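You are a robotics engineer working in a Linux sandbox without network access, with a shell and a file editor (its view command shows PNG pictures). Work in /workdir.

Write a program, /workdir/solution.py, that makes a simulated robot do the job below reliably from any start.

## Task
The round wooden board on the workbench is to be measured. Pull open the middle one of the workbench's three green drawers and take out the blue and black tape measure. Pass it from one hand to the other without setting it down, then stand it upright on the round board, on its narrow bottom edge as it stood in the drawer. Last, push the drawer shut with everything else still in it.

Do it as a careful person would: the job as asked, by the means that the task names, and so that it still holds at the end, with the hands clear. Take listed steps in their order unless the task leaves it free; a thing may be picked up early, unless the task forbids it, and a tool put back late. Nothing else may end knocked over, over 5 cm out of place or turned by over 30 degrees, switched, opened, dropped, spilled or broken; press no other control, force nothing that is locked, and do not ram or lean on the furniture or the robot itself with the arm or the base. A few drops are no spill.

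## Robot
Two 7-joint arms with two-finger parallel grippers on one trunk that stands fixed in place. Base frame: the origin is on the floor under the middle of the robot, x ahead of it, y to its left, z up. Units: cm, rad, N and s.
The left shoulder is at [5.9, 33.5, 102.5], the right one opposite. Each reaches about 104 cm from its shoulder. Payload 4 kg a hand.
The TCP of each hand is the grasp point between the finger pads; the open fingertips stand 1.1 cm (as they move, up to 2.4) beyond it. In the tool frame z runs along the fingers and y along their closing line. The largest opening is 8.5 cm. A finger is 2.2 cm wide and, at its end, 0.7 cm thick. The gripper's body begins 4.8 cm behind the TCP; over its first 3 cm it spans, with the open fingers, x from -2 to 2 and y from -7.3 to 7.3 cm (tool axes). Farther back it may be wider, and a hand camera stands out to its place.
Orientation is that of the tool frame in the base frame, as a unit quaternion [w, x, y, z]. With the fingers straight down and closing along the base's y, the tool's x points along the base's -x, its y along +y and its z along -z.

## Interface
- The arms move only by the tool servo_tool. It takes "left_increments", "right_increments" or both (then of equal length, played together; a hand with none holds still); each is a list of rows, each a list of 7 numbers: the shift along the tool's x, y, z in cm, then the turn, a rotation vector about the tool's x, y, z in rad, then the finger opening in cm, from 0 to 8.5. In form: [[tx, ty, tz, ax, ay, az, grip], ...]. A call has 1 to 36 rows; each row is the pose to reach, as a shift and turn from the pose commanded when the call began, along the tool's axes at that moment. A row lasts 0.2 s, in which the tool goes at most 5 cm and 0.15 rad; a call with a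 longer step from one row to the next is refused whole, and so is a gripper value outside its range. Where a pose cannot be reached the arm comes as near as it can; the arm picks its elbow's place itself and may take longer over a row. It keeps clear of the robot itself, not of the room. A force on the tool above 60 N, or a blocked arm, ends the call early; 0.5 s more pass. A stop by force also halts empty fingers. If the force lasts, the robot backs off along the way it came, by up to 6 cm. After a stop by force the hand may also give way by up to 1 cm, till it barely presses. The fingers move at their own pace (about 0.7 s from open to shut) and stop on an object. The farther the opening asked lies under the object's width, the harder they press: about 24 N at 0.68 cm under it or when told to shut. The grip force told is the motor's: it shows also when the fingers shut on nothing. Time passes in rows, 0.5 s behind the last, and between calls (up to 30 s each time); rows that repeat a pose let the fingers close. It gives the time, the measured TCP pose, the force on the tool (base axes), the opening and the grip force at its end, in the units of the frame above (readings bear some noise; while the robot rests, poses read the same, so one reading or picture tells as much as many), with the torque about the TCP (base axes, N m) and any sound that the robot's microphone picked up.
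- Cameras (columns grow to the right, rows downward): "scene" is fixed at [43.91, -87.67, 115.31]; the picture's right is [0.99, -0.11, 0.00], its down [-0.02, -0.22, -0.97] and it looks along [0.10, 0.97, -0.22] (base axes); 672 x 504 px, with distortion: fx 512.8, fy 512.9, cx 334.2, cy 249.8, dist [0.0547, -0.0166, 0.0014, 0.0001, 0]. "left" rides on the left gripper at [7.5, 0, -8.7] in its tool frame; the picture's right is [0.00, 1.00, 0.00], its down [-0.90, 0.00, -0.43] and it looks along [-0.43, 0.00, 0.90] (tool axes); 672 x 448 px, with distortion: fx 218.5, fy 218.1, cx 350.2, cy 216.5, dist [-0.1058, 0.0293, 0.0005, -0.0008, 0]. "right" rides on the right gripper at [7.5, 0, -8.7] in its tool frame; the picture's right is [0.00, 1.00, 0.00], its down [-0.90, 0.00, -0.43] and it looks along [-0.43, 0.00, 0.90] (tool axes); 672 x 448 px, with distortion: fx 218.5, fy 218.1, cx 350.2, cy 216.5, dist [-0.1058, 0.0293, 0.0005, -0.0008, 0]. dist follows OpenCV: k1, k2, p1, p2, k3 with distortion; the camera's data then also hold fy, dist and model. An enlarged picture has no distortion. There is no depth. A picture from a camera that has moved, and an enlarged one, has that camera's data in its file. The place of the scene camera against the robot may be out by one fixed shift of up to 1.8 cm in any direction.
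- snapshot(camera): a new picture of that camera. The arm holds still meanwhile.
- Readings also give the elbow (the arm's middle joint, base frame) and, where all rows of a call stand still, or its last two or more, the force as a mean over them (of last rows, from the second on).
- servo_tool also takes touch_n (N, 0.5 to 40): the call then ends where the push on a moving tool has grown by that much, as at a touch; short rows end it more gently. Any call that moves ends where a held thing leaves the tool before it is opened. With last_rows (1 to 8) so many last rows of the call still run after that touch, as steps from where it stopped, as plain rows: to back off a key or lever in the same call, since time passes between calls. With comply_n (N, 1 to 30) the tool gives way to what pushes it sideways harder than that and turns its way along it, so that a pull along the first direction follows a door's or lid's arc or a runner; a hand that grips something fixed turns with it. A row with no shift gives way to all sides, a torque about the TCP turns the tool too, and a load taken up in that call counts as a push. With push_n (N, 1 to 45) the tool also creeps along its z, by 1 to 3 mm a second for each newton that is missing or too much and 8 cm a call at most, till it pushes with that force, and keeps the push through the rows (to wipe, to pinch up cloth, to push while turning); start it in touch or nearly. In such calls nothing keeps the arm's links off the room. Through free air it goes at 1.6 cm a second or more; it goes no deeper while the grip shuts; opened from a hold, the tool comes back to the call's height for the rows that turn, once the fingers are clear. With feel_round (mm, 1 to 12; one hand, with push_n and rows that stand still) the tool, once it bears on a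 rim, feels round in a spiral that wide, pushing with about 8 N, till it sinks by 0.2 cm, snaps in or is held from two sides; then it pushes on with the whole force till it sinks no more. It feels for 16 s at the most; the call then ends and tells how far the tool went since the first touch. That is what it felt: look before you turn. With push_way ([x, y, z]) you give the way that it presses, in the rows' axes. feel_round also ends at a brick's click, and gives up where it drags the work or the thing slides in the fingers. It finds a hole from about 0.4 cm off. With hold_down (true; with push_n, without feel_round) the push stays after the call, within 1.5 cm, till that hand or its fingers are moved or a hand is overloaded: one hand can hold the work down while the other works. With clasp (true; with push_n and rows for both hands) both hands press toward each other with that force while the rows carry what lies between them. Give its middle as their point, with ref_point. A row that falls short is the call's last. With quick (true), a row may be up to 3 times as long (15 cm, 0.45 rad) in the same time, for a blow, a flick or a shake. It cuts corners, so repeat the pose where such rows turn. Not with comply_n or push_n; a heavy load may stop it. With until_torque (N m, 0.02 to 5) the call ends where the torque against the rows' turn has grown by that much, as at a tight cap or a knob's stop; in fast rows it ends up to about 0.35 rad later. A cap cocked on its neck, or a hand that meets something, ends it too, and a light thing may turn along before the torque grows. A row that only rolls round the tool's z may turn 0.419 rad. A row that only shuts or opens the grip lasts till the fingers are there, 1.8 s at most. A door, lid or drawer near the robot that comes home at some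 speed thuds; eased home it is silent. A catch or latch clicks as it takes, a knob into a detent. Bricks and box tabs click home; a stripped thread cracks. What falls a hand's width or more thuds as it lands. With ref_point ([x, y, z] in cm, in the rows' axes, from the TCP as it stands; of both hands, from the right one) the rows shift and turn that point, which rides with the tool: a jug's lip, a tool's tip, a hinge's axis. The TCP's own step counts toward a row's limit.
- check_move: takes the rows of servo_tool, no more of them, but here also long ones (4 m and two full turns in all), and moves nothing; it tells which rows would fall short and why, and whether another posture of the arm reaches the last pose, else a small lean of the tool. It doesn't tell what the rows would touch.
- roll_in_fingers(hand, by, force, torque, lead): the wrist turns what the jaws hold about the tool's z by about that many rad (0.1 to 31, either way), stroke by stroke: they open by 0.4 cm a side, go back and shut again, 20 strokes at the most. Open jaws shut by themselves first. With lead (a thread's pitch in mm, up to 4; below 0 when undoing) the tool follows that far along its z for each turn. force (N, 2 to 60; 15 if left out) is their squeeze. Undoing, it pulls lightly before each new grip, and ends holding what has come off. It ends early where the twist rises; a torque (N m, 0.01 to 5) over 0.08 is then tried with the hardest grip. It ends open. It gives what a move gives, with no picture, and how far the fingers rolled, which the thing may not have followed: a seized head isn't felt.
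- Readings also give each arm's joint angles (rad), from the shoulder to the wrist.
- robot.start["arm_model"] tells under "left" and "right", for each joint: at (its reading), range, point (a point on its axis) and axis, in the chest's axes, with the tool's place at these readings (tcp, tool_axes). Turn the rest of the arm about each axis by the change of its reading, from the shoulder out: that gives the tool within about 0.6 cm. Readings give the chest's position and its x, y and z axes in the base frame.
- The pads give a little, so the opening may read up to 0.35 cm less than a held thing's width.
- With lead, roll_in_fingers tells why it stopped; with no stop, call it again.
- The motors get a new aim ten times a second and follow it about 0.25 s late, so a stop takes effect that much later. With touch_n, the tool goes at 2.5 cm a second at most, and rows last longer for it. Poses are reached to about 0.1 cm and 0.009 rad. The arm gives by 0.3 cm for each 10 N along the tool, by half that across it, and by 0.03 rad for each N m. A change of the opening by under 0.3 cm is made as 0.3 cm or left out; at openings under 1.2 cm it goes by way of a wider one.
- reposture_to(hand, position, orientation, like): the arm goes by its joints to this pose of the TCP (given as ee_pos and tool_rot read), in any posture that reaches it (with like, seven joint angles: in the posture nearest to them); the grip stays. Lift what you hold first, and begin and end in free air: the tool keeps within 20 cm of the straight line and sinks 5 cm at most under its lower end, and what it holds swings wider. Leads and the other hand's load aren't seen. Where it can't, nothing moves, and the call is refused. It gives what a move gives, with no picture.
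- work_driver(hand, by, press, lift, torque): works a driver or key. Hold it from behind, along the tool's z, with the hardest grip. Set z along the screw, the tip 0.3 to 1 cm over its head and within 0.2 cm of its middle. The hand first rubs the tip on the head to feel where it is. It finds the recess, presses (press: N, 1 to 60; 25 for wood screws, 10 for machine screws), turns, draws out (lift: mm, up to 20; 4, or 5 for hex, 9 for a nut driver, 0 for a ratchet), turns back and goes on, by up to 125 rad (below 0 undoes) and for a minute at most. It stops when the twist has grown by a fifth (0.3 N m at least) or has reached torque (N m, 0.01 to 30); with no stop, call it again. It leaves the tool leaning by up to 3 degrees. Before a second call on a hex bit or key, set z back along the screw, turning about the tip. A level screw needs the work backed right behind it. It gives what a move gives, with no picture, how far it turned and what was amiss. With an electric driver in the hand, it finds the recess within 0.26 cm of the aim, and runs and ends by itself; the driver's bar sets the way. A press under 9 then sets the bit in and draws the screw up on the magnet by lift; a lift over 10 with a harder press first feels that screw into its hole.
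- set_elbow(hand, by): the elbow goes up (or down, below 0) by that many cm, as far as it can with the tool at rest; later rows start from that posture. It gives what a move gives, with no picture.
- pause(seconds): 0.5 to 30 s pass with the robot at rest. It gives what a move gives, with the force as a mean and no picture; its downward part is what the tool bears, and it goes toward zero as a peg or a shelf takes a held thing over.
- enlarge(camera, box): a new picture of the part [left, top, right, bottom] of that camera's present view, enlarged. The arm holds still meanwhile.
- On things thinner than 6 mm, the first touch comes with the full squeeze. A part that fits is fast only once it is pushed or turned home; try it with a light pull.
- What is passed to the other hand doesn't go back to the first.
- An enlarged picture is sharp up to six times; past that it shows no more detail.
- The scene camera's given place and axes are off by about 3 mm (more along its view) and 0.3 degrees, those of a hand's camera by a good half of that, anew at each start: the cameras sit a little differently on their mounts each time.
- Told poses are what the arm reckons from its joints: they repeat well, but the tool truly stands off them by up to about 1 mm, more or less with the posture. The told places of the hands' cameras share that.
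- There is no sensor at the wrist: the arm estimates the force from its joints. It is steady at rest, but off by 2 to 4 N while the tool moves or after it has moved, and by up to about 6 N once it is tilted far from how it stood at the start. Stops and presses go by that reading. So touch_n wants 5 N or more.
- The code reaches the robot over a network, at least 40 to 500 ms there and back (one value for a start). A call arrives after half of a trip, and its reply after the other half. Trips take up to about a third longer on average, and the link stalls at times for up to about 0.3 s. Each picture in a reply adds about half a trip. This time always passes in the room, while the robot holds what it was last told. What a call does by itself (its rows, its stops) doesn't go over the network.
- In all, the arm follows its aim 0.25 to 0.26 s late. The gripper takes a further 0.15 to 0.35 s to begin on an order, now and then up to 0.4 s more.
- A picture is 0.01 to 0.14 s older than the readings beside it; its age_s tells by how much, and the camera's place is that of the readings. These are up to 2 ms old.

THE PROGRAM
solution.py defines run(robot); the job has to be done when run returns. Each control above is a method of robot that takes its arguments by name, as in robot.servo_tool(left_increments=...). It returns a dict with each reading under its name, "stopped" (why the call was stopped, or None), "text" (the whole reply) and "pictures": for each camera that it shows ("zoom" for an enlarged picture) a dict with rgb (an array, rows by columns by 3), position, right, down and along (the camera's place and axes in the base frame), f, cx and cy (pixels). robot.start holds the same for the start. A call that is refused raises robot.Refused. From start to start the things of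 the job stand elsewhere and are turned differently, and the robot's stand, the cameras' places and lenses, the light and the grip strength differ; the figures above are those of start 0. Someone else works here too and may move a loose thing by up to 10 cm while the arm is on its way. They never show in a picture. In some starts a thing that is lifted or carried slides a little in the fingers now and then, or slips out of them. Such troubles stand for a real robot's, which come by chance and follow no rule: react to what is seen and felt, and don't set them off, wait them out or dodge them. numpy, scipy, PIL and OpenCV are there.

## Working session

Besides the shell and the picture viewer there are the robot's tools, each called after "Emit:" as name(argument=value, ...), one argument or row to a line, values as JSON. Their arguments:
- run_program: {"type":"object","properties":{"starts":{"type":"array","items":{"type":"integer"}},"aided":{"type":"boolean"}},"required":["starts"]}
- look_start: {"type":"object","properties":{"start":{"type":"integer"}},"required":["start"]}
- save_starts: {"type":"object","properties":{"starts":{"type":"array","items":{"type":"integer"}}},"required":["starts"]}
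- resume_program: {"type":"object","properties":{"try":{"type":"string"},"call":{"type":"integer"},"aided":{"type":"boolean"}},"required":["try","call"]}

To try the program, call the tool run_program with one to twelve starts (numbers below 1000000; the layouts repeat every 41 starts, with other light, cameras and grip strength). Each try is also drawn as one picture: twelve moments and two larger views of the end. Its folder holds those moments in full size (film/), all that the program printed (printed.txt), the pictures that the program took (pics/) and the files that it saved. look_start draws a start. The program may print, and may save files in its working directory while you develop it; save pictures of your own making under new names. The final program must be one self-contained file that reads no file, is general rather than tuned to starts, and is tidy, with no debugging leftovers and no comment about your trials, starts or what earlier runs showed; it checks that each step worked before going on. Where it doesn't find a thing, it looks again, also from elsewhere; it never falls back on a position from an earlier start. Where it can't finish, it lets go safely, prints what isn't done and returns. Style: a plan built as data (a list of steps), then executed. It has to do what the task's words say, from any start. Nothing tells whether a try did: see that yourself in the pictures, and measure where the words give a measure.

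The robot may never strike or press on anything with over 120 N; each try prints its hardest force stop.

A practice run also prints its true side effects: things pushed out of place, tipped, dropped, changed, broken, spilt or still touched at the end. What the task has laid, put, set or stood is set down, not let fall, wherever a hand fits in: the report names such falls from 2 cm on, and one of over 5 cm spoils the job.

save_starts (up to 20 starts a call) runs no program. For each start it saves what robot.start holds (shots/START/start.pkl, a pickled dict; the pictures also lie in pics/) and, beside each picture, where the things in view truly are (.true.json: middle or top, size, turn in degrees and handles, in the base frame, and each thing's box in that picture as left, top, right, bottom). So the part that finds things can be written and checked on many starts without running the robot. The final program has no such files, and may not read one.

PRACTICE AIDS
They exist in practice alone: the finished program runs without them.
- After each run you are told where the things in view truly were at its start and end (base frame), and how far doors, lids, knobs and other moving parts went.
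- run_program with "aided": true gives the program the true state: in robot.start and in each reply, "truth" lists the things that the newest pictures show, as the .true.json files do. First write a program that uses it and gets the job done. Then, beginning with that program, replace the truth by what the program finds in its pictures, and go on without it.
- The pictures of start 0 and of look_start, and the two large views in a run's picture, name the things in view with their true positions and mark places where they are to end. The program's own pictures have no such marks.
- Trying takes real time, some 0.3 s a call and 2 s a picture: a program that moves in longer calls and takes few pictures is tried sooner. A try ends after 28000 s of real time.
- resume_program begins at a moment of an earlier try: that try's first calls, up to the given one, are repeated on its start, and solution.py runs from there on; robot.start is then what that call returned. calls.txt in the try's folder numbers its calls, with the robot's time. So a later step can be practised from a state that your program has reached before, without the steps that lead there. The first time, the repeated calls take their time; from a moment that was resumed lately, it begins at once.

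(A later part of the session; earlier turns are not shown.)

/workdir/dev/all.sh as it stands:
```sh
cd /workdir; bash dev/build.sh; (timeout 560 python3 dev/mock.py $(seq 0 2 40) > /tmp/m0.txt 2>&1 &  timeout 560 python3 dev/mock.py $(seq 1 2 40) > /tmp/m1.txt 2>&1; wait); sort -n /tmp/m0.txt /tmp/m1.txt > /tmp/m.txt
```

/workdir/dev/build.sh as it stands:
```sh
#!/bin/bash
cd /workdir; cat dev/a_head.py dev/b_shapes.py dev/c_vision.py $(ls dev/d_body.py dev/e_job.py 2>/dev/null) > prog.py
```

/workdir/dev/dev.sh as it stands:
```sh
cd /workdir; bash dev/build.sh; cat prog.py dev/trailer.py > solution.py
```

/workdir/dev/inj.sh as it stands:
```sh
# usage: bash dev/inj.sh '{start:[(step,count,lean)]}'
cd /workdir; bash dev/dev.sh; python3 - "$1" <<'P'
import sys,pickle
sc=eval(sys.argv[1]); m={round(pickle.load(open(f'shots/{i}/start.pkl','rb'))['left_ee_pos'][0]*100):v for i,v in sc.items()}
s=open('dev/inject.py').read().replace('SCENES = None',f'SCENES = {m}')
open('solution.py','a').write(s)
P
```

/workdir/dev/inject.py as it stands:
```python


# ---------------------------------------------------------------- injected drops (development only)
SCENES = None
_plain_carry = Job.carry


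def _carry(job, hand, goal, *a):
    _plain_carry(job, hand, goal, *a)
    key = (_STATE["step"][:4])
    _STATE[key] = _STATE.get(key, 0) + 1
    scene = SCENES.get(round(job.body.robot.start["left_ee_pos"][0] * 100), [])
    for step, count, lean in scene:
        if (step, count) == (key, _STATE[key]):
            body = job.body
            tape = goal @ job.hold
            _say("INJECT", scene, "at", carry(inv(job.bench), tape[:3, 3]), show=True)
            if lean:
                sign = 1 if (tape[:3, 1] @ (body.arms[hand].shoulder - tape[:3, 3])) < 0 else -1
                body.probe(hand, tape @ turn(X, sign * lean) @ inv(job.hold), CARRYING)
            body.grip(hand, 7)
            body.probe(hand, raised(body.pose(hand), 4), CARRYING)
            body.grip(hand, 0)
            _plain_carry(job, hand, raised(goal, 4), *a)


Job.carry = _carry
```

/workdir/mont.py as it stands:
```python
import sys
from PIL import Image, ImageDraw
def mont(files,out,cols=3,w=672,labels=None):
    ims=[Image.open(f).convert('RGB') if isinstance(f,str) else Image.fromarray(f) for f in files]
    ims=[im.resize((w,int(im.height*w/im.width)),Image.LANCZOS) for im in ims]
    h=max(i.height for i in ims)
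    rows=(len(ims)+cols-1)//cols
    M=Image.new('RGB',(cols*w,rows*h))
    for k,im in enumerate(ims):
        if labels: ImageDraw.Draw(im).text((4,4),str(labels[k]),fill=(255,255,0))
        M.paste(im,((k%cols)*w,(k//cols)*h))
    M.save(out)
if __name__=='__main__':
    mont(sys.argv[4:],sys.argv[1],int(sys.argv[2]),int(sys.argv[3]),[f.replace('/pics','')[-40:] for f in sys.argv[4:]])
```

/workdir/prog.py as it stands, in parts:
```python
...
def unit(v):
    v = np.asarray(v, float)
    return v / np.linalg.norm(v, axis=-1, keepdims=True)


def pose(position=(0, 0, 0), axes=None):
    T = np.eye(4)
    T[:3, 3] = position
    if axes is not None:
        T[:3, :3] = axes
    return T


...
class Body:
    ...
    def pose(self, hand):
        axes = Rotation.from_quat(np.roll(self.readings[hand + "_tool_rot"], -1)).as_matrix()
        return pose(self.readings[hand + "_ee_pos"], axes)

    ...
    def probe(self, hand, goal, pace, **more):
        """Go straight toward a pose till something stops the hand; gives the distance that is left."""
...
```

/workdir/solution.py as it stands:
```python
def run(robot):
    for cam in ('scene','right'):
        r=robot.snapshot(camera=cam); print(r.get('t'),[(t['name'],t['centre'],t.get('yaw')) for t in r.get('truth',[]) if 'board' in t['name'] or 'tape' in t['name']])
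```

```bash
cd /workdir; export OMP_NUM_THREADS=1 OPENBLAS_NUM_THREADS=1; bash dev/all.sh; cut -c1-210 /tmp/m.txt | sed 's/^\([0-9]*\) \[[^]]*\]/\1/'
```

```text
0 find:l3.9,r1.5 open:l1.1,r1.7,r0.2,l0.5 s=28 open: take:r1.8s,l5.6 pass:r1.3s stan:l0.3,r1.0,r0.8 clea:r0.3 shut:l1.2s,r2.1s clea:l0.4 t=125 n=53 cpu=9
1 find:l4.0,r1.5 open:l1.8,r1.1,l0.2,r0.6 s=28 open: take:r0.2,r1.6s,l3.0 pass:r1.2 stan:l0.3,r1.1,r1.1 clea:r0.2 shut:l2.0s,r1.4s clea:r0.4 t=130 n=54 cpu=10
2 find:l3.1s,r1.5 open:l3.5,r3.1,l0.2,r0.5 s=23 open: take:r0.3,r2.5s,l3.4 pass:r1.3 stan:l0.3,r1.7,r1.3 clea:r0.4 shut:l2.0s,r0.9 clea:r1.2s t=129 n=55 cpu=10
3 find:l3.5s,r2.0s open:l2.8,r3.6,r0.2,l0.6 s=23 open: take:r1.9,l3.3s pass:r0.8s stan:l0.4,r0.4,r0.3 clea:r0.2 shut:l1.4s,r2.1s clea:l1.2s t=140 n=58 cpu=9
4 find:l3.5s,r1.7 open:l2.2,r1.1,l0.5,r0.5 s=28 open: take:r0.2,r1.8s,l5.5s pass:r1.3s stan:l0.4,r0.8,r0.8 clea:l0.1,r0.4 shut:l2.2s,r1.3s clea:r0.8 t=139 n=58 cpu=10
5 find:l4.2s,r2.8 open:l1.1,r0.4,l0.2,r0.5 s=30 open: take:r0.2,r2.4s,l3.8 pass:r0.7s stan:l0.3,r0.1,r0.2 clea:r0.2 shut:l1.9s,r1.4s clea:r0.4 t=130 n=55 cpu=10
6 find:l4.3s,r2.6 open:l1.3,r0.5,l0.3,r0.6 s=30 open: take:r0.1,r2.3s,l3.7 pass:r1.3 stan:l0.3,r1.3,r1.3 clea:r0.2 shut:l2.0s,r1.4s clea:r1.0s t=133 n=55 cpu=11
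7 find:l3.1s,r1.4 open:l3.6,r2.7,l0.3,r0.6 s=23 open: take:r0.2,r2.5s,l3.1 pass:r1.7s stan:l0.2,r1.3,r1.2 clea:r0.5 shut:l2.0s,r1.2s clea:r1.2s t=127 n=55 cpu=10
8 find:l3.0s,r1.5 open:l3.5,r3.1,l0.2,r0.5 s=23 open:l-,r0.3,r0.3 take:r0.3,r2.2s,l2.7 pass:r0.8s stan:l0.3,r0.2,r0.1 clea:r0.5 shut:l4.6s,r4.3,l-,r1.1s clea:r1.1s t=172 n=77 cpu=11
9 find:l3.9,r1.9 open:l0.5,r0.9,r0.3,l0.5 s=30 open: take:r2.4s,l3.3s pass:r0.6s stan:l0.2,r0.2,r0.2 clea:r0.2 shut:l1.3s,r1.9s clea:l0.4 t=129 n=55 cpu=10
10 find:l2.4,r2.9 open:l-,r2.0,l0.4,r0.7 s=28 open: take:l2.2s,r3.4s pass:l0.7s stan:r0.5s,l0.3,l0.4 clea:l0.2 shut:l2.7s,r1.7s clea:r0.3 t=135 n=56 cpu=10
11 find:l2.6,r1.5 open:l4.9s,r2.8,l0.3,r0.6 s=23 open: take:r0.1,r2.2,l3.5s pass:r0.8s stan:l0.2,r0.3,r0.3 clea:r0.2 shut:l2.7s,r1.5s clea:r0.3 t=128 n=56 cpu=10
12 find:l3.8,r2.8 open:l1.0,r0.4,l0.2,r0.6 s=30 open: take:r0.2,r2.0s,l2.5 pass:r1.2 stan:l0.3,r1.2,r1.2 clea:r0.3 shut:l1.9s,r1.4s clea:r0.4 t=136 n=54 cpu=11
13 find:l-,r1.9s open:l2.0s,r4.6s,r0.2,l0.9 s=29 open: take:r5.6s,l6.9 pass:r3.3s stan:l0.3,r1.9,r1.0 clea:r1.0s shut:l1.3s,r2.3s clea:l0.4 t=142 n=57 cpu=9
14 find:l3.7s,r3.8 open:l0.7,r-,l1.3s s=30 open: take:r6.1s,l14.9 pass:r2.2s stan:l0.5s,r1.4,r1.3 clea:r0.4 shut:l0.8,r- clea:l0.3 t=135 n=55 cpu=8
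15 find:l4.2s,r1.6 open:l2.8,r-,r0.3,l0.6 s=23 open: take:r1.6s,l2.5 pass:r0.6s stan:l0.3,r0.2,r0.1 clea:r0.2 shut:l1.3s,r2.2s clea:l0.3 t=126 n=54 cpu=10
16 find:l1.6,r1.6 open:l4.5,r2.8,l0.2,r0.6 s=23 open: take:r0.1,r2.8,l3.6 pass:r1.8s stan:l0.3,r1.5,r1.6 clea:r0.5 shut:l2.8s,r0.9 clea:r0.4 t=126 n=54 cpu=10
17 find:l4.3s,r2.8 open:l1.5,r0.5,l0.3,r0.8 s=30 open: take:r0.1,r2.4s,l2.9 pass:r0.3 stan:l0.3,r0.3,r0.3 clea:r0.2 shut:l2.0s,r1.3s clea:r0.4 t=131 n=54 cpu=10
18 find:l3.5s,r1.5 open:l2.6,r3.3,r0.2,l0.6 s=24 open: take:r2.2s,l4.2s pass:r1.4 stan:l0.9,r1.8,r1.4 clea:r0.4 shut:l1.3s,r1.8 clea:l0.4 t=129 n=55 cpu=9
19 find:l3.0,r2.8 open:l-,r1.1,l0.2,r0.9 s=30 open: take:r0.2,r2.8s,l3.3 pass:r1.7 stan:l0.2,r2.3,r1.8 clea:r0.8s shut:l2.6s,r1.0 clea:r0.3 t=130 n=54 cpu=10
20 find:l4.1s,r1.5 open:l1.8,r4.8,r0.2,l0.6 s=28 open: take:r1.7s,l2.8 pass:r0.6s stan:l0.3,r0.2,r0.1 clea:r0.3 shut:l2.0s,r1.3s clea:r1.1s t=128 n=54 cpu=10
21 find:l3.1s,r1.4 open:l3.5,r3.0,l0.2,r0.5 s=23 open: take:r0.2,r1.6s,l3.0 pass:r0.7s stan:l0.3,r0.3,r0.1 clea:r0.3 shut:l2.0s,r1.4s clea:r1.2s t=131 n=55 cpu=10
22 find:l3.5,r1.8 open:l1.8,r1.3,l0.2,r0.5 s=28 open: take:r0.2,l4.4,r2.3s,l4.0 pass:r1.7 stan:l0.3,r2.2,r1.8 clea:r1.1s shut:l2.0s,r1.7s clea:r1.1s t=170 n=70 cpu=13
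23 find:l2.3,r2.8 open:l-,r2.1,l0.4,r0.7 s=28 open: take:r0.1,r1.7,l2.4 pass:r0.8s stan:l0.3,r0.3,r0.3 clea:r0.2 shut:l2.8s,r1.5s clea:r0.3 t=131 n=55 cpu=10
24 find:l3.5s,r1.7 open:l1.9,r1.1,l0.2,r0.6 s=28 open: take:r0.1,r1.7s,l3.3 pass:r0.6s stan:l0.3,r0.1,r0.1 clea:r0.2 shut:l2.0s,r1.4s clea:r0.8 t=130 n=54 cpu=9
25 find:l3.6s,r1.8 open:l1.9,r1.1,l0.2,r0.5 s=28 open: take:r0.2,r2.2s,l2.8 pass:r0.9s stan:l0.3,r0.4,r0.3 clea:r0.2 shut:l2.0s,r1.5s clea:r0.3 t=130 n=55 cpu=10
26 find:l2.4,r3.1 open:l-,r3.3s,l0.3,r0.9 s=23 open: take:l4.8s,r7.7s pass:l1.1s stan:r0.7s,l0.7,l0.1 clea:l0.5 shut:l1.9s,r1.6s clea:r0.4 t=143 n=59 cpu=9
27 find:l3.0,r1.6 open:l4.5,r3.8,l0.2,r0.7 s=23 open: take:l0.2,l2.4s,r5.2 pass:l1.5 stan:r0.2,l1.7,l1.3 clea:l0.4 shut:l2.9s,r1.3s clea:r0.3 t=127 n=54 cpu=10
28 find:l3.2,r1.5 open:l2.8,r-,r0.2,l0.6 s=23 open:l0.3,r-,l0.3 take:l3.5,r1.7s,l3.4s pass:r0.6s stan:l0.5,r0.2,r0.1 clea:r0.2 shut:l4.4,r4.6s,l0.6,r- clea:l1.1s t=187 n=85 cpu=12
29 find:l2.1,r1.5 open:l4.4,r3.8,l0.2,r0.7 s=23 open:l-,r0.3,r0.3 take:r0.1,r2.7s,l5.3 pass:r1.0s stan:l0.3,r0.5,r0.6 clea:r0.2 shut:l5.1s,r4.5s,l-,r1.2s clea:r1.1s t=169 n=77 cpu=10
30 find:l3.6s,r1.7 open:l1.9,r1.8,l0.2,r0.6 s=28 open: take:r0.1,r1.3,l4.3 pass:r1.6s stan:l0.3,r1.1,r1.0 clea:r0.4 shut:l2.0s,r1.3s clea:r0.9 t=130 n=55 cpu=10
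31 find:l3.1s,r1.4 open:l3.5,r3.2,l0.2,r0.5 s=23 open: take:r0.2,r1.9s,l3.4s pass:r0.9s stan:l0.4,r0.4,r0.2 clea:r0.2 shut:l1.8,r1.4s clea:r0.4 t=132 n=57 cpu=9
32 find:l2.3,r1.5 open:l4.5,r3.3,l0.4,r0.5 s=23 open:l-,r0.3,r0.3 take:r0.2,l3.3,r2.2s,l3.4 pass:r1.8s stan:l0.3,r1.6,r1.4 clea:r0.5 shut:l4.8,r4.2,l-,r1.2s clea:r0.3 t=182 n=85 cpu=13
33 find:l2.6s,r2.8 open:l-,r2.0,l0.3,r0.6 s=28 open: take:r0.2,r2.8,l3.8 pass:r2.1 stan:l0.3,r1.8,r1.9 clea:r0.9s shut:l3.0s,r1.0 clea:r0.7 t=133 n=55 cpu=10
34 find:l3.1s,r1.5 open:l3.5,r2.9,l0.2,r0.5 s=23 open:l-,r0.3,r0.3 take:r0.3,l3.4,r2.1s,l3.5 pass:r1.4 stan:l0.3,r1.7,r1.2 clea:r0.7 shut:l4.3,r4.3,l-,r0.6 clea:r0.4 t=179 n=83 cpu=13
35 find:l1.8,r1.5 open:l4.3,r2.8,l0.2,r0.5 s=23 open: take:l1.8s,r2.9 pass:l1.5s stan:r0.2,l1.2,l1.1 clea:l0.4 shut:l2.7s,r1.3s clea:r0.3 t=125 n=54 cpu=9
36 find:l3.9,r1.4 open:l2.4,r4.0,r0.2,l0.6 s=24 open: take:l4.0,r1.8s,l3.4 pass:r1.5 stan:l2.6,r1.9,r1.4 clea:r0.4 shut:l1.2s,r2.2s clea:l0.3 t=143 n=62 cpu=13
37 find:l3.4s,r1.4 open:l2.8,r3.5,r0.2,l0.6 s=23 open: take:r1.4s,l3.3 pass:r1.2 stan:l0.9,r1.2,r1.0 clea:r0.2 shut:l1.2s,r2.1s clea:l0.4 t=122 n=52 cpu=9
38 find:l3.1s,r1.5 open:l3.6,r3.0,l0.3,r0.5 s=23 open: take:r0.2,r1.5s,l2.7 pass:r0.6s stan:l0.3,r0.2,r0.1 clea:r0.2 shut:l1.9s,r1.4s clea:r0.9 t=129 n=54 cpu=11
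39 find:l2.5,r1.6 open:l4.8s,r2.8,l0.3,r0.5 s=23 open: take:r0.1,r1.6s,l2.2 pass:r1.5s stan:l0.2,r1.4,r1.2 clea:r0.4 shut:l3.0s,r0.7 clea:r0.3 t=125 n=53 cpu=10
40 find:l1.8,r1.5 open:l3.5,r3.2,l0.2,r0.5 s=23 open: take:r0.2,r2.4s,l4.1s pass:r0.9s stan:l0.4,r0.4,r0.5 clea:r0.3 shut:l2.2s,r1.2s clea:r0.9 t=136 n=57 cpu=10
```

```bash
cd /workdir; python3 - <<'E'
s=open('dev/inject.py').read()
s=s.replace("for step, count, lean in scene:","for step, count, lean, *ahead in scene:").replace("""            tape = goal @ job.hold
""","""            if ahead:
                way = (job.board - goal[:3, 3]) * (1, 1, 0)
                goal = pose(ahead[0] * unit(way)) @ goal
                body.probe(hand, goal, CARRYING)
            tape = goal @ job.hold
""")
open('dev/inject.py','w').write(s)
E
bash dev/inj.sh '{13:[("pass",1,0)],26:[("pass",1,0)],3:[("stan",1,0,4.5)],5:[("stan",1,0,6)],9:[("stan",1,0,5.3)],20:[("stan",1,45,5)],24:[("stan",1,0,3.5)],14:[("pass",1,0)]}'
```

```text
(no output)
```

Emit:
run_program(
  starts=[13,26,3,5,9,20,24,14],
  aided=true,
)

```text
start 13: the program ran to its end; ended at 250 s after 108 calls; force stops 0; side effects: tape tipped; wax tin on the floor; wax tin/cap on the floor; brush was pushed out of place; cheese board was pushed out of place; wax tin was pushed out of place; picture: runs/022_start13/film.png
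truly, at the start (base frame, cm): measuring drawer middle [63.6, -52.2, 71.5], slid to 0.0 (shut 0.0, open 32.0); cherry cheese board middle [65.3, -77.6, 86.0], turned -137.0 degrees; sanding disc middle [78.7, -53.5, 85.6], turned -127.0 degrees
truly, at the end (base frame, cm): measuring drawer middle [43.5, -32.2, 71.5], slid to 28.42 (shut 0.0, open 32.0); tape measure middle [50.9, -46.1, 88.4], turned 23.0 degrees; cherry cheese board middle [97.2, -93.0, 86.0], turned -148.0 degrees; folding rule middle [41.1, -34.0, 70.3], turned 45.0 degrees; outside callipers middle [53.0, -42.6, 68.9], turned 45.0 degrees; ruler middle [47.8, -36.5, 68.7], turned 45.0 degrees; belt door middle [80.7, 49.9, 103.0], turned to 0.0 degrees (shut 0.0, open 85.0); sanding disc middle [78.7, -53.5, 85.6], turned -127.0 degrees; pencil middle [33.3, -29.0, 69.0], turned 50.0 degrees; sanding disc middle [83.8, -48.4, 85.6], turned -136.0 degrees; disc tray middle [83.8, -48.4, 85.9], turned 45.0 degrees
truly, parts that move: measuring drawer slides from 0 (shut) to 320 (open) mm: 0 at the start, 0 to 284.2 on the way, 284.2 at the end; calliper leg turns from 0 (shut) to 70 (open) degrees: 0 at the start, 0 to 0 on the way, 0 at the end; belt door turns from 0 (shut) to 85 (open) degrees: 0 at the start, 0 to 0 on the way, 0 at the end; belt tension lever turns from 0 (shut) to 22 (open) degrees: -0 at the start, -0 to -0 on the way, -0 at the end; lathe parts drawer slides from 0 (shut) to 320 (open) mm: 0 at the start, 0 to 0 on the way, 0 at the end
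[27 75s] serv left stopped in row 24 (left hand): the held thing left the tool; the commanded pose is now the measured one
pass it to the other hand: the tape measure slipped from the left hand
[43 118s] INJECT [('pass', 1, 0)] at [12.69 24.73 96.4 ]
[86 211s] serv right heard: thud, thud
stand it on the round board: no clear way for the arm
stand it on the round board: no clear way for the arm
stand it on the round board: no clear way for the arm
stand it on the round board: no clear way for the arm
stand it on the round board: no clear way for the arm
stand it on the round board: no clear way for the arm
Not done: stand it on the round board; move the hands away; push the drawer shut; clear the hands

start 26: the program ran to its end; ended at 298 s after 109 calls; force stops 0; side effects: none; picture: runs/022_start26/film.png
truly, at the start (base frame, cm): 
truly, at the end (base frame, cm): measuring drawer middle [59.3, 49.4, 71.5], slid to 0.0 (shut 0.0, open 32.0); tape measure middle [71.0, 48.3, 90.3], turned 13.0 degrees; cherry cheese board middle [71.1, 48.4, 86.0], turned -51.0 degrees; rest clamp lever middle [-2.8, 92.3, 95.0], turned to 0.0 degrees (shut 0.0, open 70.0); tool rest middle [-9.1, 94.6, 103.6], turned to -0.0 degrees (shut -30.0, open 10.0); sanding pad middle [30.0, 96.1, 88.3], turned to -0.0 degrees (shut 0.0, open 360.0); base clamp lever middle [-1.7, 90.6, 80.6], turned to 0.0 degrees (shut 0.0, open 60.0); hook magnet middle [-30.1, 78.2, 107.7], turned 45.0 degrees; abrasives drawer middle [33.0, 75.7, 71.5], slid to 0.0 (shut 0.0, open 32.0); red-capped centre marker middle [-31.6, 74.8, 107.2], turned 45.0 degrees; angle drill middle [46.9, 94.8, 88.3], turned 143.0 degrees
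truly, parts that move: measuring drawer slides from 0 (shut) to 320 (open) mm: 226 at the start, 0 to 226 on the way, 0 at the end; rest clamp lever turns from 0 (shut) to 70 (open) degrees: 0 at the start, 0 to 0 on the way, 0 at the end; tool rest turns from -30 (shut) to 10 (open) degrees: -0 at the start, -0 to -0 on the way, -0 at the end; sanding pad turns from 0 (shut) to 360 (open) degrees: -0 at the start, -0 to -0 on the way, -0 at the end; base clamp lever turns from 0 (shut) to 60 (open) degrees: 0 at the start, 0 to 0 on the way, 0 at the end; abrasives drawer slides from 0 (shut) to 320 (open) mm: 0 at the start, 0 to 0 on the way, 0 at the end; calliper leg turns from 0 (shut) to 70 (open) degrees: 0 at the start, 0 to 0 on the way, 0 at the end; lathe parts drawer slides from 0 (shut) to 320 (open) mm: 0 at the start, 0 to 0 on the way, 0 at the end
[29 82s] INJECT [('pass', 1, 0)] at [10. -0. 93.]
pass it to the other hand: the tape measure slipped from the right hand
[60 162s] REFUSED reposture_to it found no way there; nothing moved
[61 162s] REFUSED reposture_to it found no way there; nothing moved
Done.

start 3: the program ran to its end; ended at 242 s after 89 calls; force stops 0; side effects: none; picture: runs/022_start3/film.png
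truly, at the start (base frame, cm): measuring drawer middle [71.9, -2.0, 71.5], slid to 0.0 (shut 0.0, open 32.0); cherry cheese board middle [90.4, -17.9, 86.0], turned 5.0 degrees
truly, at the end (base frame, cm): measuring drawer middle [71.9, -2.0, 71.5], slid to 0.0 (shut 0.0, open 32.0); tape measure middle [90.1, -17.8, 90.3], turned 11.0 degrees; cherry cheese board middle [90.4, -17.8, 86.0], turned 5.0 degrees; tool rest middle [55.4, 78.4, 103.6], turned to -0.0 degrees (shut -30.0, open 10.0)
truly, parts that move: measuring drawer slides from 0 (shut) to 320 (open) mm: 0 at the start, 0 to 225.6 on the way, 0 at the end; abrasives drawer slides from 0 (shut) to 320 (open) mm: 0 at the start, 0 to 0 on the way, 0 at the end; calliper leg turns from 0 (shut) to 70 (open) degrees: 0 at the start, 0 to 0 on the way, 0 at the end; finishes cupboard door turns from 0 (shut) to 105 (open) degrees: 0 at the start, 0 to 0 on the way, 0 at the end; lathe parts drawer slides from 0 (shut) to 320 (open) mm: 0 at the start, 0 to 0 on the way, 0 at the end; tool rest turns from -30 (shut) to 10 (open) degrees: -0 at the start, -0 to -0 on the way, -0 at the end
[42 113s] INJECT [('stan', 1, 0, 4.5)] at [ 27.9  -17.93  93.  ]
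stand it on the round board: the tape measure slipped from the right hand
Done.

start 5: the program ran to its end; ended at 264 s after 102 calls; force stops 0; side effects: none; picture: runs/022_start5/film.png
truly, at the start (base frame, cm): measuring drawer middle [81.9, 3.0, 71.5], slid to 0.0 (shut 0.0, open 32.0); cherry cheese board middle [90.2, -11.1, 86.0], turned 68.0 degrees
truly, at the end (base frame, cm): measuring drawer middle [81.9, 3.0, 71.5], slid to -0.0 (shut 0.0, open 32.0); tape measure middle [93.6, -9.0, 90.3], turned -150.0 degrees; cherry cheese board middle [92.7, -9.5, 86.0], turned 69.0 degrees; red-capped centre marker middle [35.5, 85.2, 107.2], turned 0.0 degrees; hook magnet middle [39.0, 86.6, 107.7], turned 0.0 degrees; hex key middle [38.5, 85.6, 97.4], turned 0.0 degrees; steel drift pin middle [34.2, 83.5, 93.2], turned 0.0 degrees; rest clamp lever middle [68.3, 77.2, 95.0], turned to 0.0 degrees (shut 0.0, open 70.0); speed dial middle [30.9, 88.6, 117.5], turned to 54.0 degrees (shut 0.0, open 270.0); tool rest middle [65.4, 83.4, 103.6], turned to -0.0 degrees (shut -30.0, open 10.0)
truly, parts that move: measuring drawer slides from 0 (shut) to 320 (open) mm: 0 at the start, 0 to 294 on the way, -0 at the end; lathe parts drawer slides from 0 (shut) to 320 (open) mm: 0 at the start, 0 to 0 on the way, 0 at the end; speed dial turns from 0 (shut) to 270 (open) degrees: 54 at the start, 54 to 54 on the way, 54 at the end; belt door turns from 0 (shut) to 85 (open) degrees: 0 at the start, 0 to 0 on the way, 0 at the end; start button slides from 0 (shut) to 4 (open) mm: -0 at the start, -0 to -0 on the way, -0 at the end; stop button slides from 0 (shut) to 4 (open) mm: -0 at the start, -0 to -0 on the way, -0 at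 the end; tool rest turns from -30 (shut) to 10 (open) degrees: -0 at the start, -0 to -0 on the way, -0 at the end; rest clamp lever turns from 0 (shut) to 70 (open) degrees: 0 at the start, 0 to 0 on the way, 0 at the end
[41 101s] INJECT [('stan', 1, 0, 6)] at [ 19.72 -18.77  93.  ]
stand it on the round board: the tape measure slipped from the right hand
[60 150s] serv right stopped in row 10 (right hand): the held thing left the tool; the commanded pose is now the measured one
stand it on the round board: the tape measure slipped from the right hand
Done.

start 9: the program ran to its end; ended at 226 s after 87 calls; force stops 0; side effects: none; picture: runs/022_start9/film.png
truly, at the start (base frame, cm): measuring drawer middle [81.9, -2.0, 71.5], slid to 0.0 (shut 0.0, open 32.0); cherry cheese board middle [93.6, -16.6, 86.0], turned 151.0 degrees
truly, at the end (base frame, cm): measuring drawer middle [81.9, -2.0, 71.5], slid to -0.0 (shut 0.0, open 32.0); tape measure middle [93.3, -16.6, 90.3], turned -154.0 degrees; cherry cheese board middle [93.6, -16.6, 86.0], turned 151.0 degrees; steel drift pin middle [34.2, 78.5, 93.2], turned 0.0 degrees; rest clamp lever middle [68.3, 72.2, 95.0], turned to 0.0 degrees (shut 0.0, open 70.0); tool rest middle [65.4, 78.4, 103.6], turned to -0.0 degrees (shut -30.0, open 10.0)
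truly, parts that move: measuring drawer slides from 0 (shut) to 320 (open) mm: 0 at the start, 0 to 295.2 on the way, -0 at the end; lathe parts drawer slides from 0 (shut) to 320 (open) mm: 0 at the start, 0 to 0 on the way, 0 at the end; abrasives drawer slides from 0 (shut) to 320 (open) mm: 0 at the start, 0 to 0 on the way, 0 at the end; calliper leg turns from 0 (shut) to 70 (open) degrees: 0 at the start, 0 to 0 on the way, 0 at the end; rest clamp lever turns from 0 (shut) to 70 (open) degrees: 0 at the start, 0 to 0 on the way, 0 at the end; tool rest turns from -30 (shut) to 10 (open) degrees: -0 at the start, -0 to -0 on the way, -0 at the end
[41 106s] INJECT [('stan', 1, 0, 5.3)] at [ 22.39 -19.3   93.  ]
stand it on the round board: the tape measure slipped from the right hand
Done.

start 20: the program ran to its end; ended at 125 s after 50 calls; force stops 0; side effects: tape tipped; tape measure was let fall 4 cm into its place; picture: runs/022_start20/film.png
truly, at the start (base frame, cm): measuring drawer middle [76.9, 3.0, 71.5], slid to 0.0 (shut 0.0, open 32.0); cherry cheese board middle [77.6, -13.2, 86.0], turned 60.0 degrees
truly, at the end (base frame, cm): measuring drawer middle [49.4, 3.0, 71.5], slid to 27.46 (shut 0.0, open 32.0); tape measure middle [73.8, -29.0, 86.6], turned 23.0 degrees; cherry cheese board middle [77.6, -13.1, 86.0], turned 61.0 degrees; red-capped centre marker middle [30.5, 85.2, 107.2], turned 0.0 degrees; hook magnet middle [34.0, 86.6, 107.7], turned 0.0 degrees; hex key middle [33.5, 85.6, 97.4], turned 0.0 degrees; steel drift pin middle [29.2, 83.4, 93.2], turned 0.0 degrees; belt door middle [16.8, 87.4, 103.0], turned to 0.0 degrees (shut 0.0, open 85.0); hand brush middle [86.5, -43.9, 88.9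], turned 92.0 degrees; round magnet middle [35.0, 86.8, 88.4], turned 0.0 degrees; tool rest middle [60.4, 83.4, 103.6], turned to -0.0 degrees (shut -30.0, open 10.0); rest clamp lever middle [63.3, 77.2, 95.0], turned to 0.0 degrees (shut 0.0, open 70.0); start button middle [18.0, 90.1, 118.8], slid to -0.0 (shut 0.0, open 0.4); stop button middle [13.0, 90.1, 118.8], slid to -0.0 (shut 0.0, open 0.4); belt tension lever middle [1.5, 79.1, 96.8], turned to -0.0 degrees (shut 0.0, open 22.0); lathe parts drawer middle [76.9, -34.2, 71.5], slid to 0.0 (shut 0.0, open 32.0)
truly, parts that move: measuring drawer slides from 0 (shut) to 320 (open) mm: 0 at the start, 0 to 274.6 on the way, 274.6 at the end; lathe parts drawer slides from 0 (shut) to 320 (open) mm: 0 at the start, 0 to 0 on the way, 0 at the end; calliper leg turns from 0 (shut) to 70 (open) degrees: 0 at the start, 0 to 0 on the way, 0 at the end; abrasives drawer slides from 0 (shut) to 320 (open) mm: 0 at the start, 0 to 0 on the way, 0 at the end; finishes cupboard door turns from 0 (shut) to 105 (open) degrees: 0 at the start, 0 to 0 on the way, 0 at the end; belt door turns from 0 (shut) to 85 (open) degrees: 0 at the start, 0 to 0 on the way, 0 at the end; tool rest turns from -30 (shut) to 10 (open) degrees: -0 at the start, -0 to -0 on the way, -0 at the end; rest clamp lever turns from 0 (shut) to 70 (open) degrees: 0 at the start, 0 to 0 on the way, 0 at the end
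[39 101s] INJECT [('stan', 1, 45, 5)] at [ 13.59 -24.54  93.  ]
stand it on the round board: the tape measure slipped from the right hand
stand it on the round board: no clear way for the arm
stand it on the round board: no clear way for the arm
stand it on the round board: no clear way for the arm
stand it on the round board: no clear way for the arm
stand it on the round board: no clear way for the arm
Not done: stand it on the round board; move the hands away; push the drawer shut; clear the hands

start 24: the program ran to its end; ended at 221 s after 84 calls; force stops 0; side effects: none; picture: runs/022_start24/film.png
truly, at the start (base frame, cm): measuring drawer middle [76.9, 8.0, 71.5], slid to 0.0 (shut 0.0, open 32.0); cherry cheese board middle [86.0, -2.4, 86.0], turned -2.0 degrees
truly, at the end (base frame, cm): measuring drawer middle [76.9, 8.0, 71.5], slid to -0.0 (shut 0.0, open 32.0); tape measure middle [86.2, -2.4, 90.3], turned -144.0 degrees; cherry cheese board middle [86.0, -2.4, 86.0], turned -2.0 degrees; red-capped centre marker middle [30.5, 90.2, 107.2], turned 0.0 degrees; steel drift pin middle [29.2, 88.4, 93.2], turned 0.0 degrees; belt door middle [16.8, 92.4, 103.0], turned to 0.0 degrees (shut 0.0, open 85.0); tool rest middle [60.4, 88.3, 103.6], turned to -0.0 degrees (shut -30.0, open 10.0); rest clamp lever middle [63.3, 82.2, 95.0], turned to 0.0 degrees (shut 0.0, open 70.0); start button middle [18.0, 95.1, 118.8], slid to -0.0 (shut 0.0, open 0.4); stop button middle [13.0, 95.1, 118.8], slid to -0.0 (shut 0.0, open 0.4); belt tension lever middle [1.5, 84.1, 96.8], turned to -0.0 degrees (shut 0.0, open 22.0)
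truly, parts that move: measuring drawer slides from 0 (shut) to 320 (open) mm: 0 at the start, 0 to 276 on the way, -0 at the end; speed dial turns from 0 (shut) to 270 (open) degrees: 54 at the start, 54 to 54 on the way, 54 at the end; belt door turns from 0 (shut) to 85 (open) degrees: 0 at the start, 0 to 0 on the way, 0 at the end; tool rest turns from -30 (shut) to 10 (open) degrees: -0 at the start, -0 to -0 on the way, -0 at the end; rest clamp lever turns from 0 (shut) to 70 (open) degrees: 0 at the start, 0 to 0 on the way, 0 at the end; start button slides from 0 (shut) to 4 (open) mm: -0 at the start, -0 to -0 on the way, -0 at the end; stop button slides from 0 (shut) to 4 (open) mm: -0 at the start, -0 to -0 on the way, -0 at the end; belt tension lever turns from 0 (shut) to 22 (open) degrees: -0 at the start, -0 to -0 on the way, -0 at the end
[40 103s] INJECT [('stan', 1, 0, 3.5)] at [ 19.56 -17.64  93.  ]
stand it on the round board: the tape measure slipped from the right hand
Done.

start 14: the program ran to its end; ended at 240 s after 116 calls; force stops 0; side effects: tape measure was let fall 4 cm into its place; picture: runs/022_start14/film.png
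truly, at the start (base frame, cm): measuring drawer middle [95.4, 0.8, 71.5], slid to 0.0 (shut 0.0, open 32.0); cherry cheese board middle [92.5, -19.1, 86.0], turned 36.0 degrees; hand brush middle [69.0, -39.2, 88.9], turned 47.0 degrees; lathe parts drawer middle [69.1, -25.5, 71.5], slid to 0.0 (shut 0.0, open 32.0)
truly, at the end (base frame, cm): measuring drawer middle [74.6, 21.6, 71.5], slid to 29.41 (shut 0.0, open 32.0); tape measure middle [81.5, -1.2, 88.3], turned 69.0 degrees; cherry cheese board middle [92.5, -19.1, 86.0], turned 36.0 degrees; hand brush middle [69.0, -39.2, 88.9], turned 47.0 degrees; lathe parts drawer middle [69.1, -25.5, 71.5], slid to 0.0 (shut 0.0, open 32.0); outside callipers middle [84.1, 11.2, 68.9], turned 45.0 degrees; dust mask middle [86.3, -41.0, 88.2], turned 45.0 degrees; calliper leg middle [85.3, 7.4, 68.9], turned to 0.0 degrees (shut 0.0, open 70.0); folding rule middle [72.2, 19.7, 70.3], turned 45.0 degrees
truly, parts that move: measuring drawer slides from 0 (shut) to 320 (open) mm: 0 at the start, 0 to 294.1 on the way, 294.1 at the end; lathe parts drawer slides from 0 (shut) to 320 (open) mm: 0 at the start, 0 to 0 on the way, 0 at the end; calliper leg turns from 0 (shut) to 70 (open) degrees: 0 at the start, 0 to 0 on the way, 0 at the end
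[29 74s] INJECT [('pass', 1, 0)] at [ 10. -12.  93.]
pass it to the other hand: the tape measure slipped from the left hand
pass it to the other hand: the tape measure is not to be seen
pass it to the other hand: the tape measure is not to be seen
pass it to the other hand: the tape measure is not to be seen
pass it to the other hand: the tape measure is not to be seen
pass it to the other hand: the tape measure is not to be seen
Not done: pass it to the other hand; stand it on the round board; move the hands away; push the drawer shut; clear the hands
```

```bash
cd /workdir; sed -n '/^\[43 /,$p' runs/022_start13/log.txt | cut -c1-190 | head -90
```

```text
[43 118s] INJECT [('pass', 1, 0)] at [12.69 24.73 96.4 ]
    44 serv r p=[ 75.29 -28.86  95.39] w=8.51,7.19 G=25.1 F=[-0.5 -1.8 -0.6] q=[ 0.78  0.91  0.7   1.37  0.58  0.69 -1.62]
    45 serv r p=[ 75.26 -28.89  99.38] w=8.51,7.19 G=24.5 F=[1.2 0.3 1.2] q=[ 0.77  0.85  0.69  1.33  0.57  0.76 -1.55]
    46 serv r p=[ 75.29 -28.88  99.41] w=8.51,7.19 G=24.7 F=[0.9 0.5 1.1] q=[ 0.77  0.85  0.69  1.33  0.57  0.76 -1.55]
    47 serv r p=[ 75.36 -28.87  99.4 ] w=8.51,7.19 G=24.9 F=[0.9 0.6 0.5] q=[ 0.76  0.85  0.68  1.31  0.56  0.78 -1.54]
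    48 serv r p=[ 75.26 -28.94  96.36] w=8.51,7.19 G=25.2 F=[0.8 0.6 3.2] q=[ 0.76  0.91  0.69  1.31  0.54  0.78 -1.6 ]
    49 serv r p=[ 72.02 -26.15  91.47] w=8.51,7.19 G=24.7 F=[-2.  -3.  -2.4] q=[ 0.4   0.9   0.96  1.8   1.2  -1.25 -1.03]
    50 serv r p=[ 72.16 -26.21  89.33] w=8.51,7.19 G=24.4 F=[ 0.1 -1.1 -0.9] q=[ 0.38  0.94  0.93  1.81  1.14 -1.25 -0.98]
    51 serv r p=[ 72.15 -26.15  87.38] w=8.51,7.19 G=24.8 F=[1.2 1.1 2.4] q=[ 0.38  0.98  0.91  1.82  1.1  -1.27 -0.94]
[51 133s] serv right stopped in row 21 (right hand): the force on the tool changed by as much as was asked; the commanded pose now lies on the row's line, as far along as the tool got
    52 serv r p=[ 72.15 -26.15  87.38] w=8.51,7.19 G=24.9 F=[1.5 0.8 2.4] q=[ 0.38  0.98  0.91  1.82  1.1  -1.27 -0.94]
    53 serv r p=[ 72.11 -26.07  87.35] w=8.51,8.51 G=0.0 F=[1.2 0.6 1.9] q=[ 0.37  0.99  0.91  1.81  1.11 -1.27 -0.94]
    54 serv r p=[ 68.18 -28.96  90.75] w=8.51,8.51 G=0.0 F=[0.4 0.7 0.7] q=[ 0.34  0.89  0.96  1.92  1.21 -1.34 -0.9 ]
    55 serv r p=[ 64.15 -31.99 100.23] w=8.51,8.51 G=0.0 F=[-0.8  0.7 -0.9] q=[ 0.36  0.67  1.1   1.93  1.45 -1.36 -1.01]
[56 140s] see_board False 0.4 [ 63.18 -75.85  87.  ] 
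[56 140s] see_tape [36.03 25.1  88.4 ] -8 up=1 
    57 serv r p=[ 12.52 -70.85 109.84] w=8.51,8.51 G=0.1 F=[ 1.2  0.3 -1.3] q=[-0.39  0.42  1.51  1.53  2.72 -1.59 -1.07]
    58 serv l p=[ 71.05 -24.12  98.96] w=8.51,8.51 G=0.0 F=[-0.9 -1.1  0.3] q=[ 0.85  1.    0.61  0.81  2.13 -0.8   0.75]
    59 serv l p=[ 71.4  -24.07  98.29] w=8.51,8.51 G=0.1 F=[ 0.3 -3.5  0.3] q=[ 0.85  1.    0.61  0.81  2.13 -0.79  0.75]
[60 156s] see_tape [36.2  25.05 88.4 ] -10 up=1 
    61 serv l p=[ 71.49 -24.13  98.22] w=5.05,8.51 G=0.1 F=[ 0.9 -2.   1.1] q=[ 0.83  1.01  0.59  0.79  2.12 -0.8   0.78]
    62 serv l p=[ 71.38 -24.18  94.16] w=5.05,8.51 G=0.0 F=[ 0.2 -2.6 -1.2] q=[ 0.83  1.04  0.55  0.86  2.08 -0.72  0.87]
    63 serv l p=[ 71.46 -24.14  90.32] w=5.05,8.51 G=0.0 F=[ 0.9 -2.1 -0.4] q=[ 0.82  1.08  0.51  0.9   2.03 -0.66  0.94]
    64 serv l p=[ 71.4  -24.2   90.34] w=3.2,8.51 G=25.1 F=[ 2.6 -2.3  0.1] q=[ 0.83  1.07  0.51  0.9   2.03 -0.65  0.93]
    65 serv l p=[ 71.43 -24.14  98.27] w=3.2,8.51 G=25.0 F=[ 2.  -2.2 -4.3] q=[ 0.84  1.01  0.6   0.8   2.11 -0.8   0.78]
    66 serv l p=[ 71.26 -24.04  99.27] w=3.2,8.51 G=25.3 F=[ 0.  -3.4 -3.9] q=[ 0.85  1.    0.62  0.8   2.13 -0.81  0.74]
    67 serv l p=[ 64.39 -34.25  94.27] w=3.2,8.51 G=25.1 F=[ 2.4 -1.3 -1.2] q=[ 0.67  1.13  0.07  0.78  1.94 -0.73  2.42]
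    68 serv r p=[ 55.21 -45.54  98.08] w=3.2,8.51 G=0.0 F=[ 0.6 -1.  -0.9] q=[-0.32  0.68  0.75  2.    1.6  -1.59  0.29]
[70 178s] see_hold moved [-0.03  0.08  1.67]  prior 
    71 serv l p=[ 64.43 -34.31  94.21] w=3.2,8.51 G=24.3 F=[ 1.8 -4.2 -1.5] q=[ 0.67  1.13  0.07  0.78  1.94 -0.73  2.42]
    72 serv r p=[ 60.12 -42.05  94.91] w=3.2,6.04 G=0.2 F=[-0.2 -0.5  0.4] q=[-0.24  0.78  0.68  1.95  1.47 -1.55  0.28]
    73 serv r p=[ 64.25 -38.52  92.53] w=3.2,6.04 G=0.1 F=[-0.5 -0.3  1.5] q=[-0.17  0.83  0.62  1.92  1.36 -1.46  0.27]
    74 serv r p=[ 64.29 -38.54  92.53] w=3.2,3.2 G=25.2 F=[-0.9 -0.6  2. ] q=[-0.17  0.83  0.62  1.92  1.35 -1.46  0.27]
    75 serv l p=[ 64.4  -34.3   94.33] w=4.85,3.2 G=0.1 F=[ 0.7 -2.2  1.6] q=[ 0.67  1.13  0.07  0.78  1.94 -0.73  2.41]
    76 serv l p=[ 63.02 -26.68  98.97] w=4.85,3.2 G=0.0 F=[ 0.6 -4.7  1.4] q=[ 0.57  0.93  0.02  1.07  1.9  -0.75  2.57]
[76 192s] == stand it on the round board
    77 repo l p=[61.79  3.86 98.1 ] w=4.85,3.2 G=0.1 F=[ 1.2 -1.1 -1.8] q=[ 0.8   0.7   0.82  1.3   2.28 -1.19  2.36]
    78 repo l p=[ 43.94  33.48 110.11] w=4.85,3.2 G=0.0 F=[ 0.7  0.3 -0.5] q=[ 1.02  0.44  1.58  1.54  2.7  -1.6   2.11]
    79 serv r p=[ 64.3  -38.51  92.45] w=4.85,3.2 G=24.6 F=[-0.2 -0.6  1.6] q=[-0.16  0.83  0.62  1.92  1.35 -1.46  0.27]
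    80 serv r p=[ 46.26 -69.19  92.6 ] w=4.85,3.33 G=24.6 F=[1.4 1.2 6.3] q=[-0.44  0.59  0.79  2.29  1.06 -1.01 -0.69]
[81 204s] see_board True 0.15 [ 65.16 -77.27  87.  ] err [ 0.14 -0.33]
    82 serv r p=[ 63.19 -76.12  92.62] w=4.85,3.33 G=24.9 F=[-2.1  0.6  4.9] q=[-0.22  0.76  0.67  1.78  0.86 -0.45 -1.12]
[83 207s] see_board True 0.04 [ 79.3  -83.51  87.  ] err [-0.9   0.21]
    84 serv r p=[ 67.9  -79.57  92.61] w=4.85,3.27 G=24.8 F=[-2.8  0.2  7. ] q=[-0.5   0.85  0.51  1.5   1.31 -0.64 -1.28]
[85 209s] see_board True 0.15 [ 84.67 -84.93  87.  ] err [-0.87 -0.17]
    86 serv r p=[ 82.96 -83.87  92.58] w=4.85,3.27 G=24.4 F=[-2.4 -0.7  5.5] q=[-0.31  1.2   0.88  0.83  1.75 -0.53 -2.42]
[86 211s] serv right heard: thud, thud
[87 211s] see_board True 0.04 [ 96.54 -91.73  87.  ] err [ 0.56 -1.27]
[87 211s] == stand it on the round board
    88 serv r p=[ 82.97 -83.87  92.57] w=4.85,3.27 G=25.0 F=[-2.8 -0.6  5.4] q=[-0.31  1.2   0.88  0.83  1.75 -0.53 -2.42]
[88 213s] == stand it on the round board
    89 serv r p=[ 82.98 -83.87  92.57] w=4.85,3.27 G=24.6 F=[-2.8 -0.6  5.2] q=[-0.31  1.2   0.88  0.83  1.75 -0.53 -2.42]
[89 214s] == stand it on the round board
    90 serv r p=[ 82.98 -83.87  92.57] w=4.85,3.27 G=24.9 F=[-2.7 -0.7  5.3] q=[-0.31  1.2   0.88  0.83  1.75 -0.53 -2.42]
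[90 216s] == stand it on the round board
    91 serv r p=[ 82.99 -83.87  92.57] w=4.85,3.27 G=25.0 F=[-2.6 -0.6  5.3] q=[-0.31  1.2   0.88  0.83  1.75 -0.53 -2.42]
[91 217s] == stand it on the round board
    92 serv r p=[ 82.99 -83.87  92.57] w=4.85,3.27 G=24.6 F=[-2.6 -0.8  5.3] q=[-0.31  1.2   0.88  0.83  1.75 -0.53 -2.42]
    93 serv r p=[ 83.   -83.87  92.57] w=4.85,3.27 G=25.3 F=[-2.4 -0.7  5.2] q=[-0.31  1.2   0.88  0.83  1.75 -0.53 -2.42]
    94 serv r p=[ 49.96 -48.5   91.62] w=4.85,3.2 G=24.3 F=[ 3.5 -8.5 27.9] q=[-0.65  0.58  0.35  2.2   1.61 -1.14 -0.44]
    95 serv r p=[ 49.89 -48.5   91.6 ] w=4.85,3.2 G=25.1 F=[ 2.6 -8.3 28.1] q=[-0.65  0.58  0.35  2.19  1.62 -1.14 -0.44]
    96 serv r p=[ 49.1  -47.85  90.13] w=4.85,3.2 G=24.8 F=[-3.9 -4.7 24.6] q=[-0.65  0.59  0.35  2.2   1.64 -1.13 -0.45]
    97 serv r p=[ 49.08 -47.7   88.94] w=4.85,3.2 G=24.8 F=[-3.4 -2.6 12.9] q=[-0.65  0.62  0.35  2.21  1.62 -1.12 -0.42]
    98 serv r p=[ 49.01 -47.66  87.34] w=4.85,3.2 G=25.0 F=[-2.  -2.3  5.2] q=[-0.65  0.66  0.34  2.21  1.6  -1.11 -0.39]
[98 233s] serv right stopped in row 14 (right hand): the force on the tool changed by as much as was asked; the commanded pose now lies on the row's line, as far along as the tool got
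    99 serv r p=[ 49.03 -47.57  87.35] w=4.85,3.2 G=25.5 F=[-1.3 -1.8  3.7] q=[-0.64  0.66  0.34  2.21  1.6  -1.11 -0.39]
    100 serv r p=[ 49.02 -47.5   87.28] w=4.85,6.04 G=0.0 F=[-0.1 -1.3  2.6] q=[-0.64  0.65  0.34  2.21  1.6  -1.1  -0.39]
    101 serv r p=[ 44.97 -49.75  90.94] w=4.85,6.04 G=0.0 F=[2.1 0.9 0.6] q=[-0.72  0.55  0.4   2.2   1.79 -1.16 -0.48]
    102 serv r p=[ 40.84 -52.07 100.65] w=4.85,8.51 G=0.0 F=[-0.5 -0.3  0.1] q=[-0.77  0.31  0.48  2.09  2.06 -1.3  -0.78]
[104 240s] see_board True 0.4 [ 94.   -90.31  87.  ] err [ 3.2  -2.69]
[104 240s] see_tape NONE
    105 repo r p=[ 43.74 -47.97 100.73] w=4.85,8.51 G=0.0 F=[ 0.4 -3.2 -1.5] q=[-0.07  0.41  0.95  1.77  2.35 -1.45 -0.41]
    106 repo r p=[ 46.59 -42.25 109.08] w=4.85,8.51 G=0.2 F=[-0.7 -2.2  0.2] q=[ 0.65  0.51  1.45  1.45  2.63 -1.62 -0.03]
[108 250s] see_board False 0.4 [ 94.   -90.31  87.  ] err [ 3.2  -2.69]
[108 250s] see_tape [35.07 -4.98 88.4 ] 72 up=1 err [ 0.39 -0.19  0.  ] yaw 4 tilt 0/103
```

View /workdir/runs/022_start13/film.png

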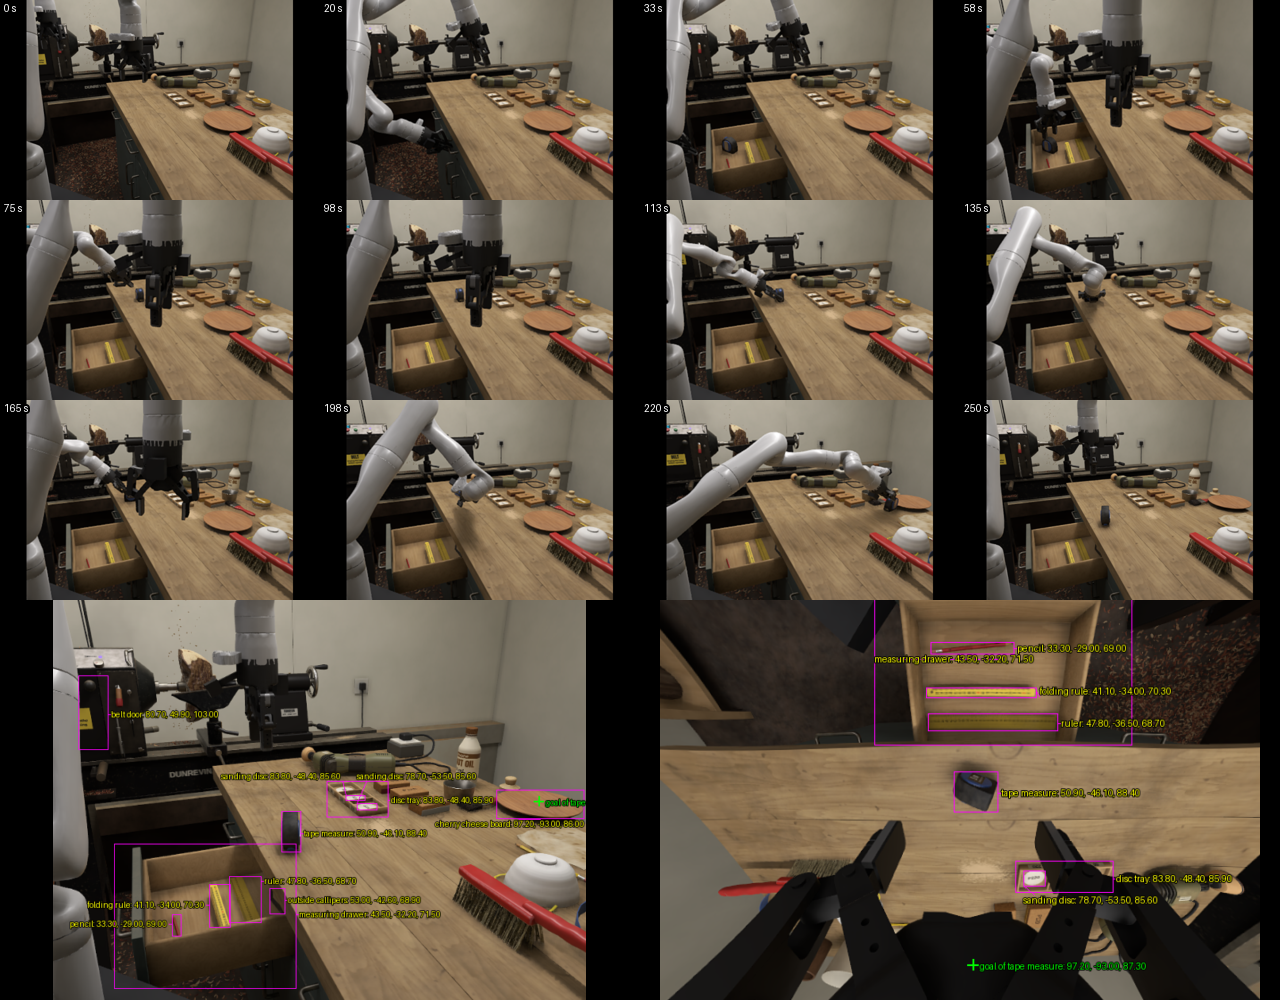

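```bash
cd /workdir; ls runs/022_start13/pics | grep png | tr '\n' ' '; python3 mont.py m.png 3 600 $(ls runs/022_start13/pics/*.png | tail -9 | head -6)
```

```text
000_left.png 000_right.png 000_scene.png 002_right.png 022_left.png 026_left.png 047_left.png 053_right.png 075_right.png 081_left.png 092_right.png 093_left.png 106_right.png 108_right.png 110_right.png 113_right.png 131_right.png 132_zoom.png 136_right.png 137_zoom.png 
```

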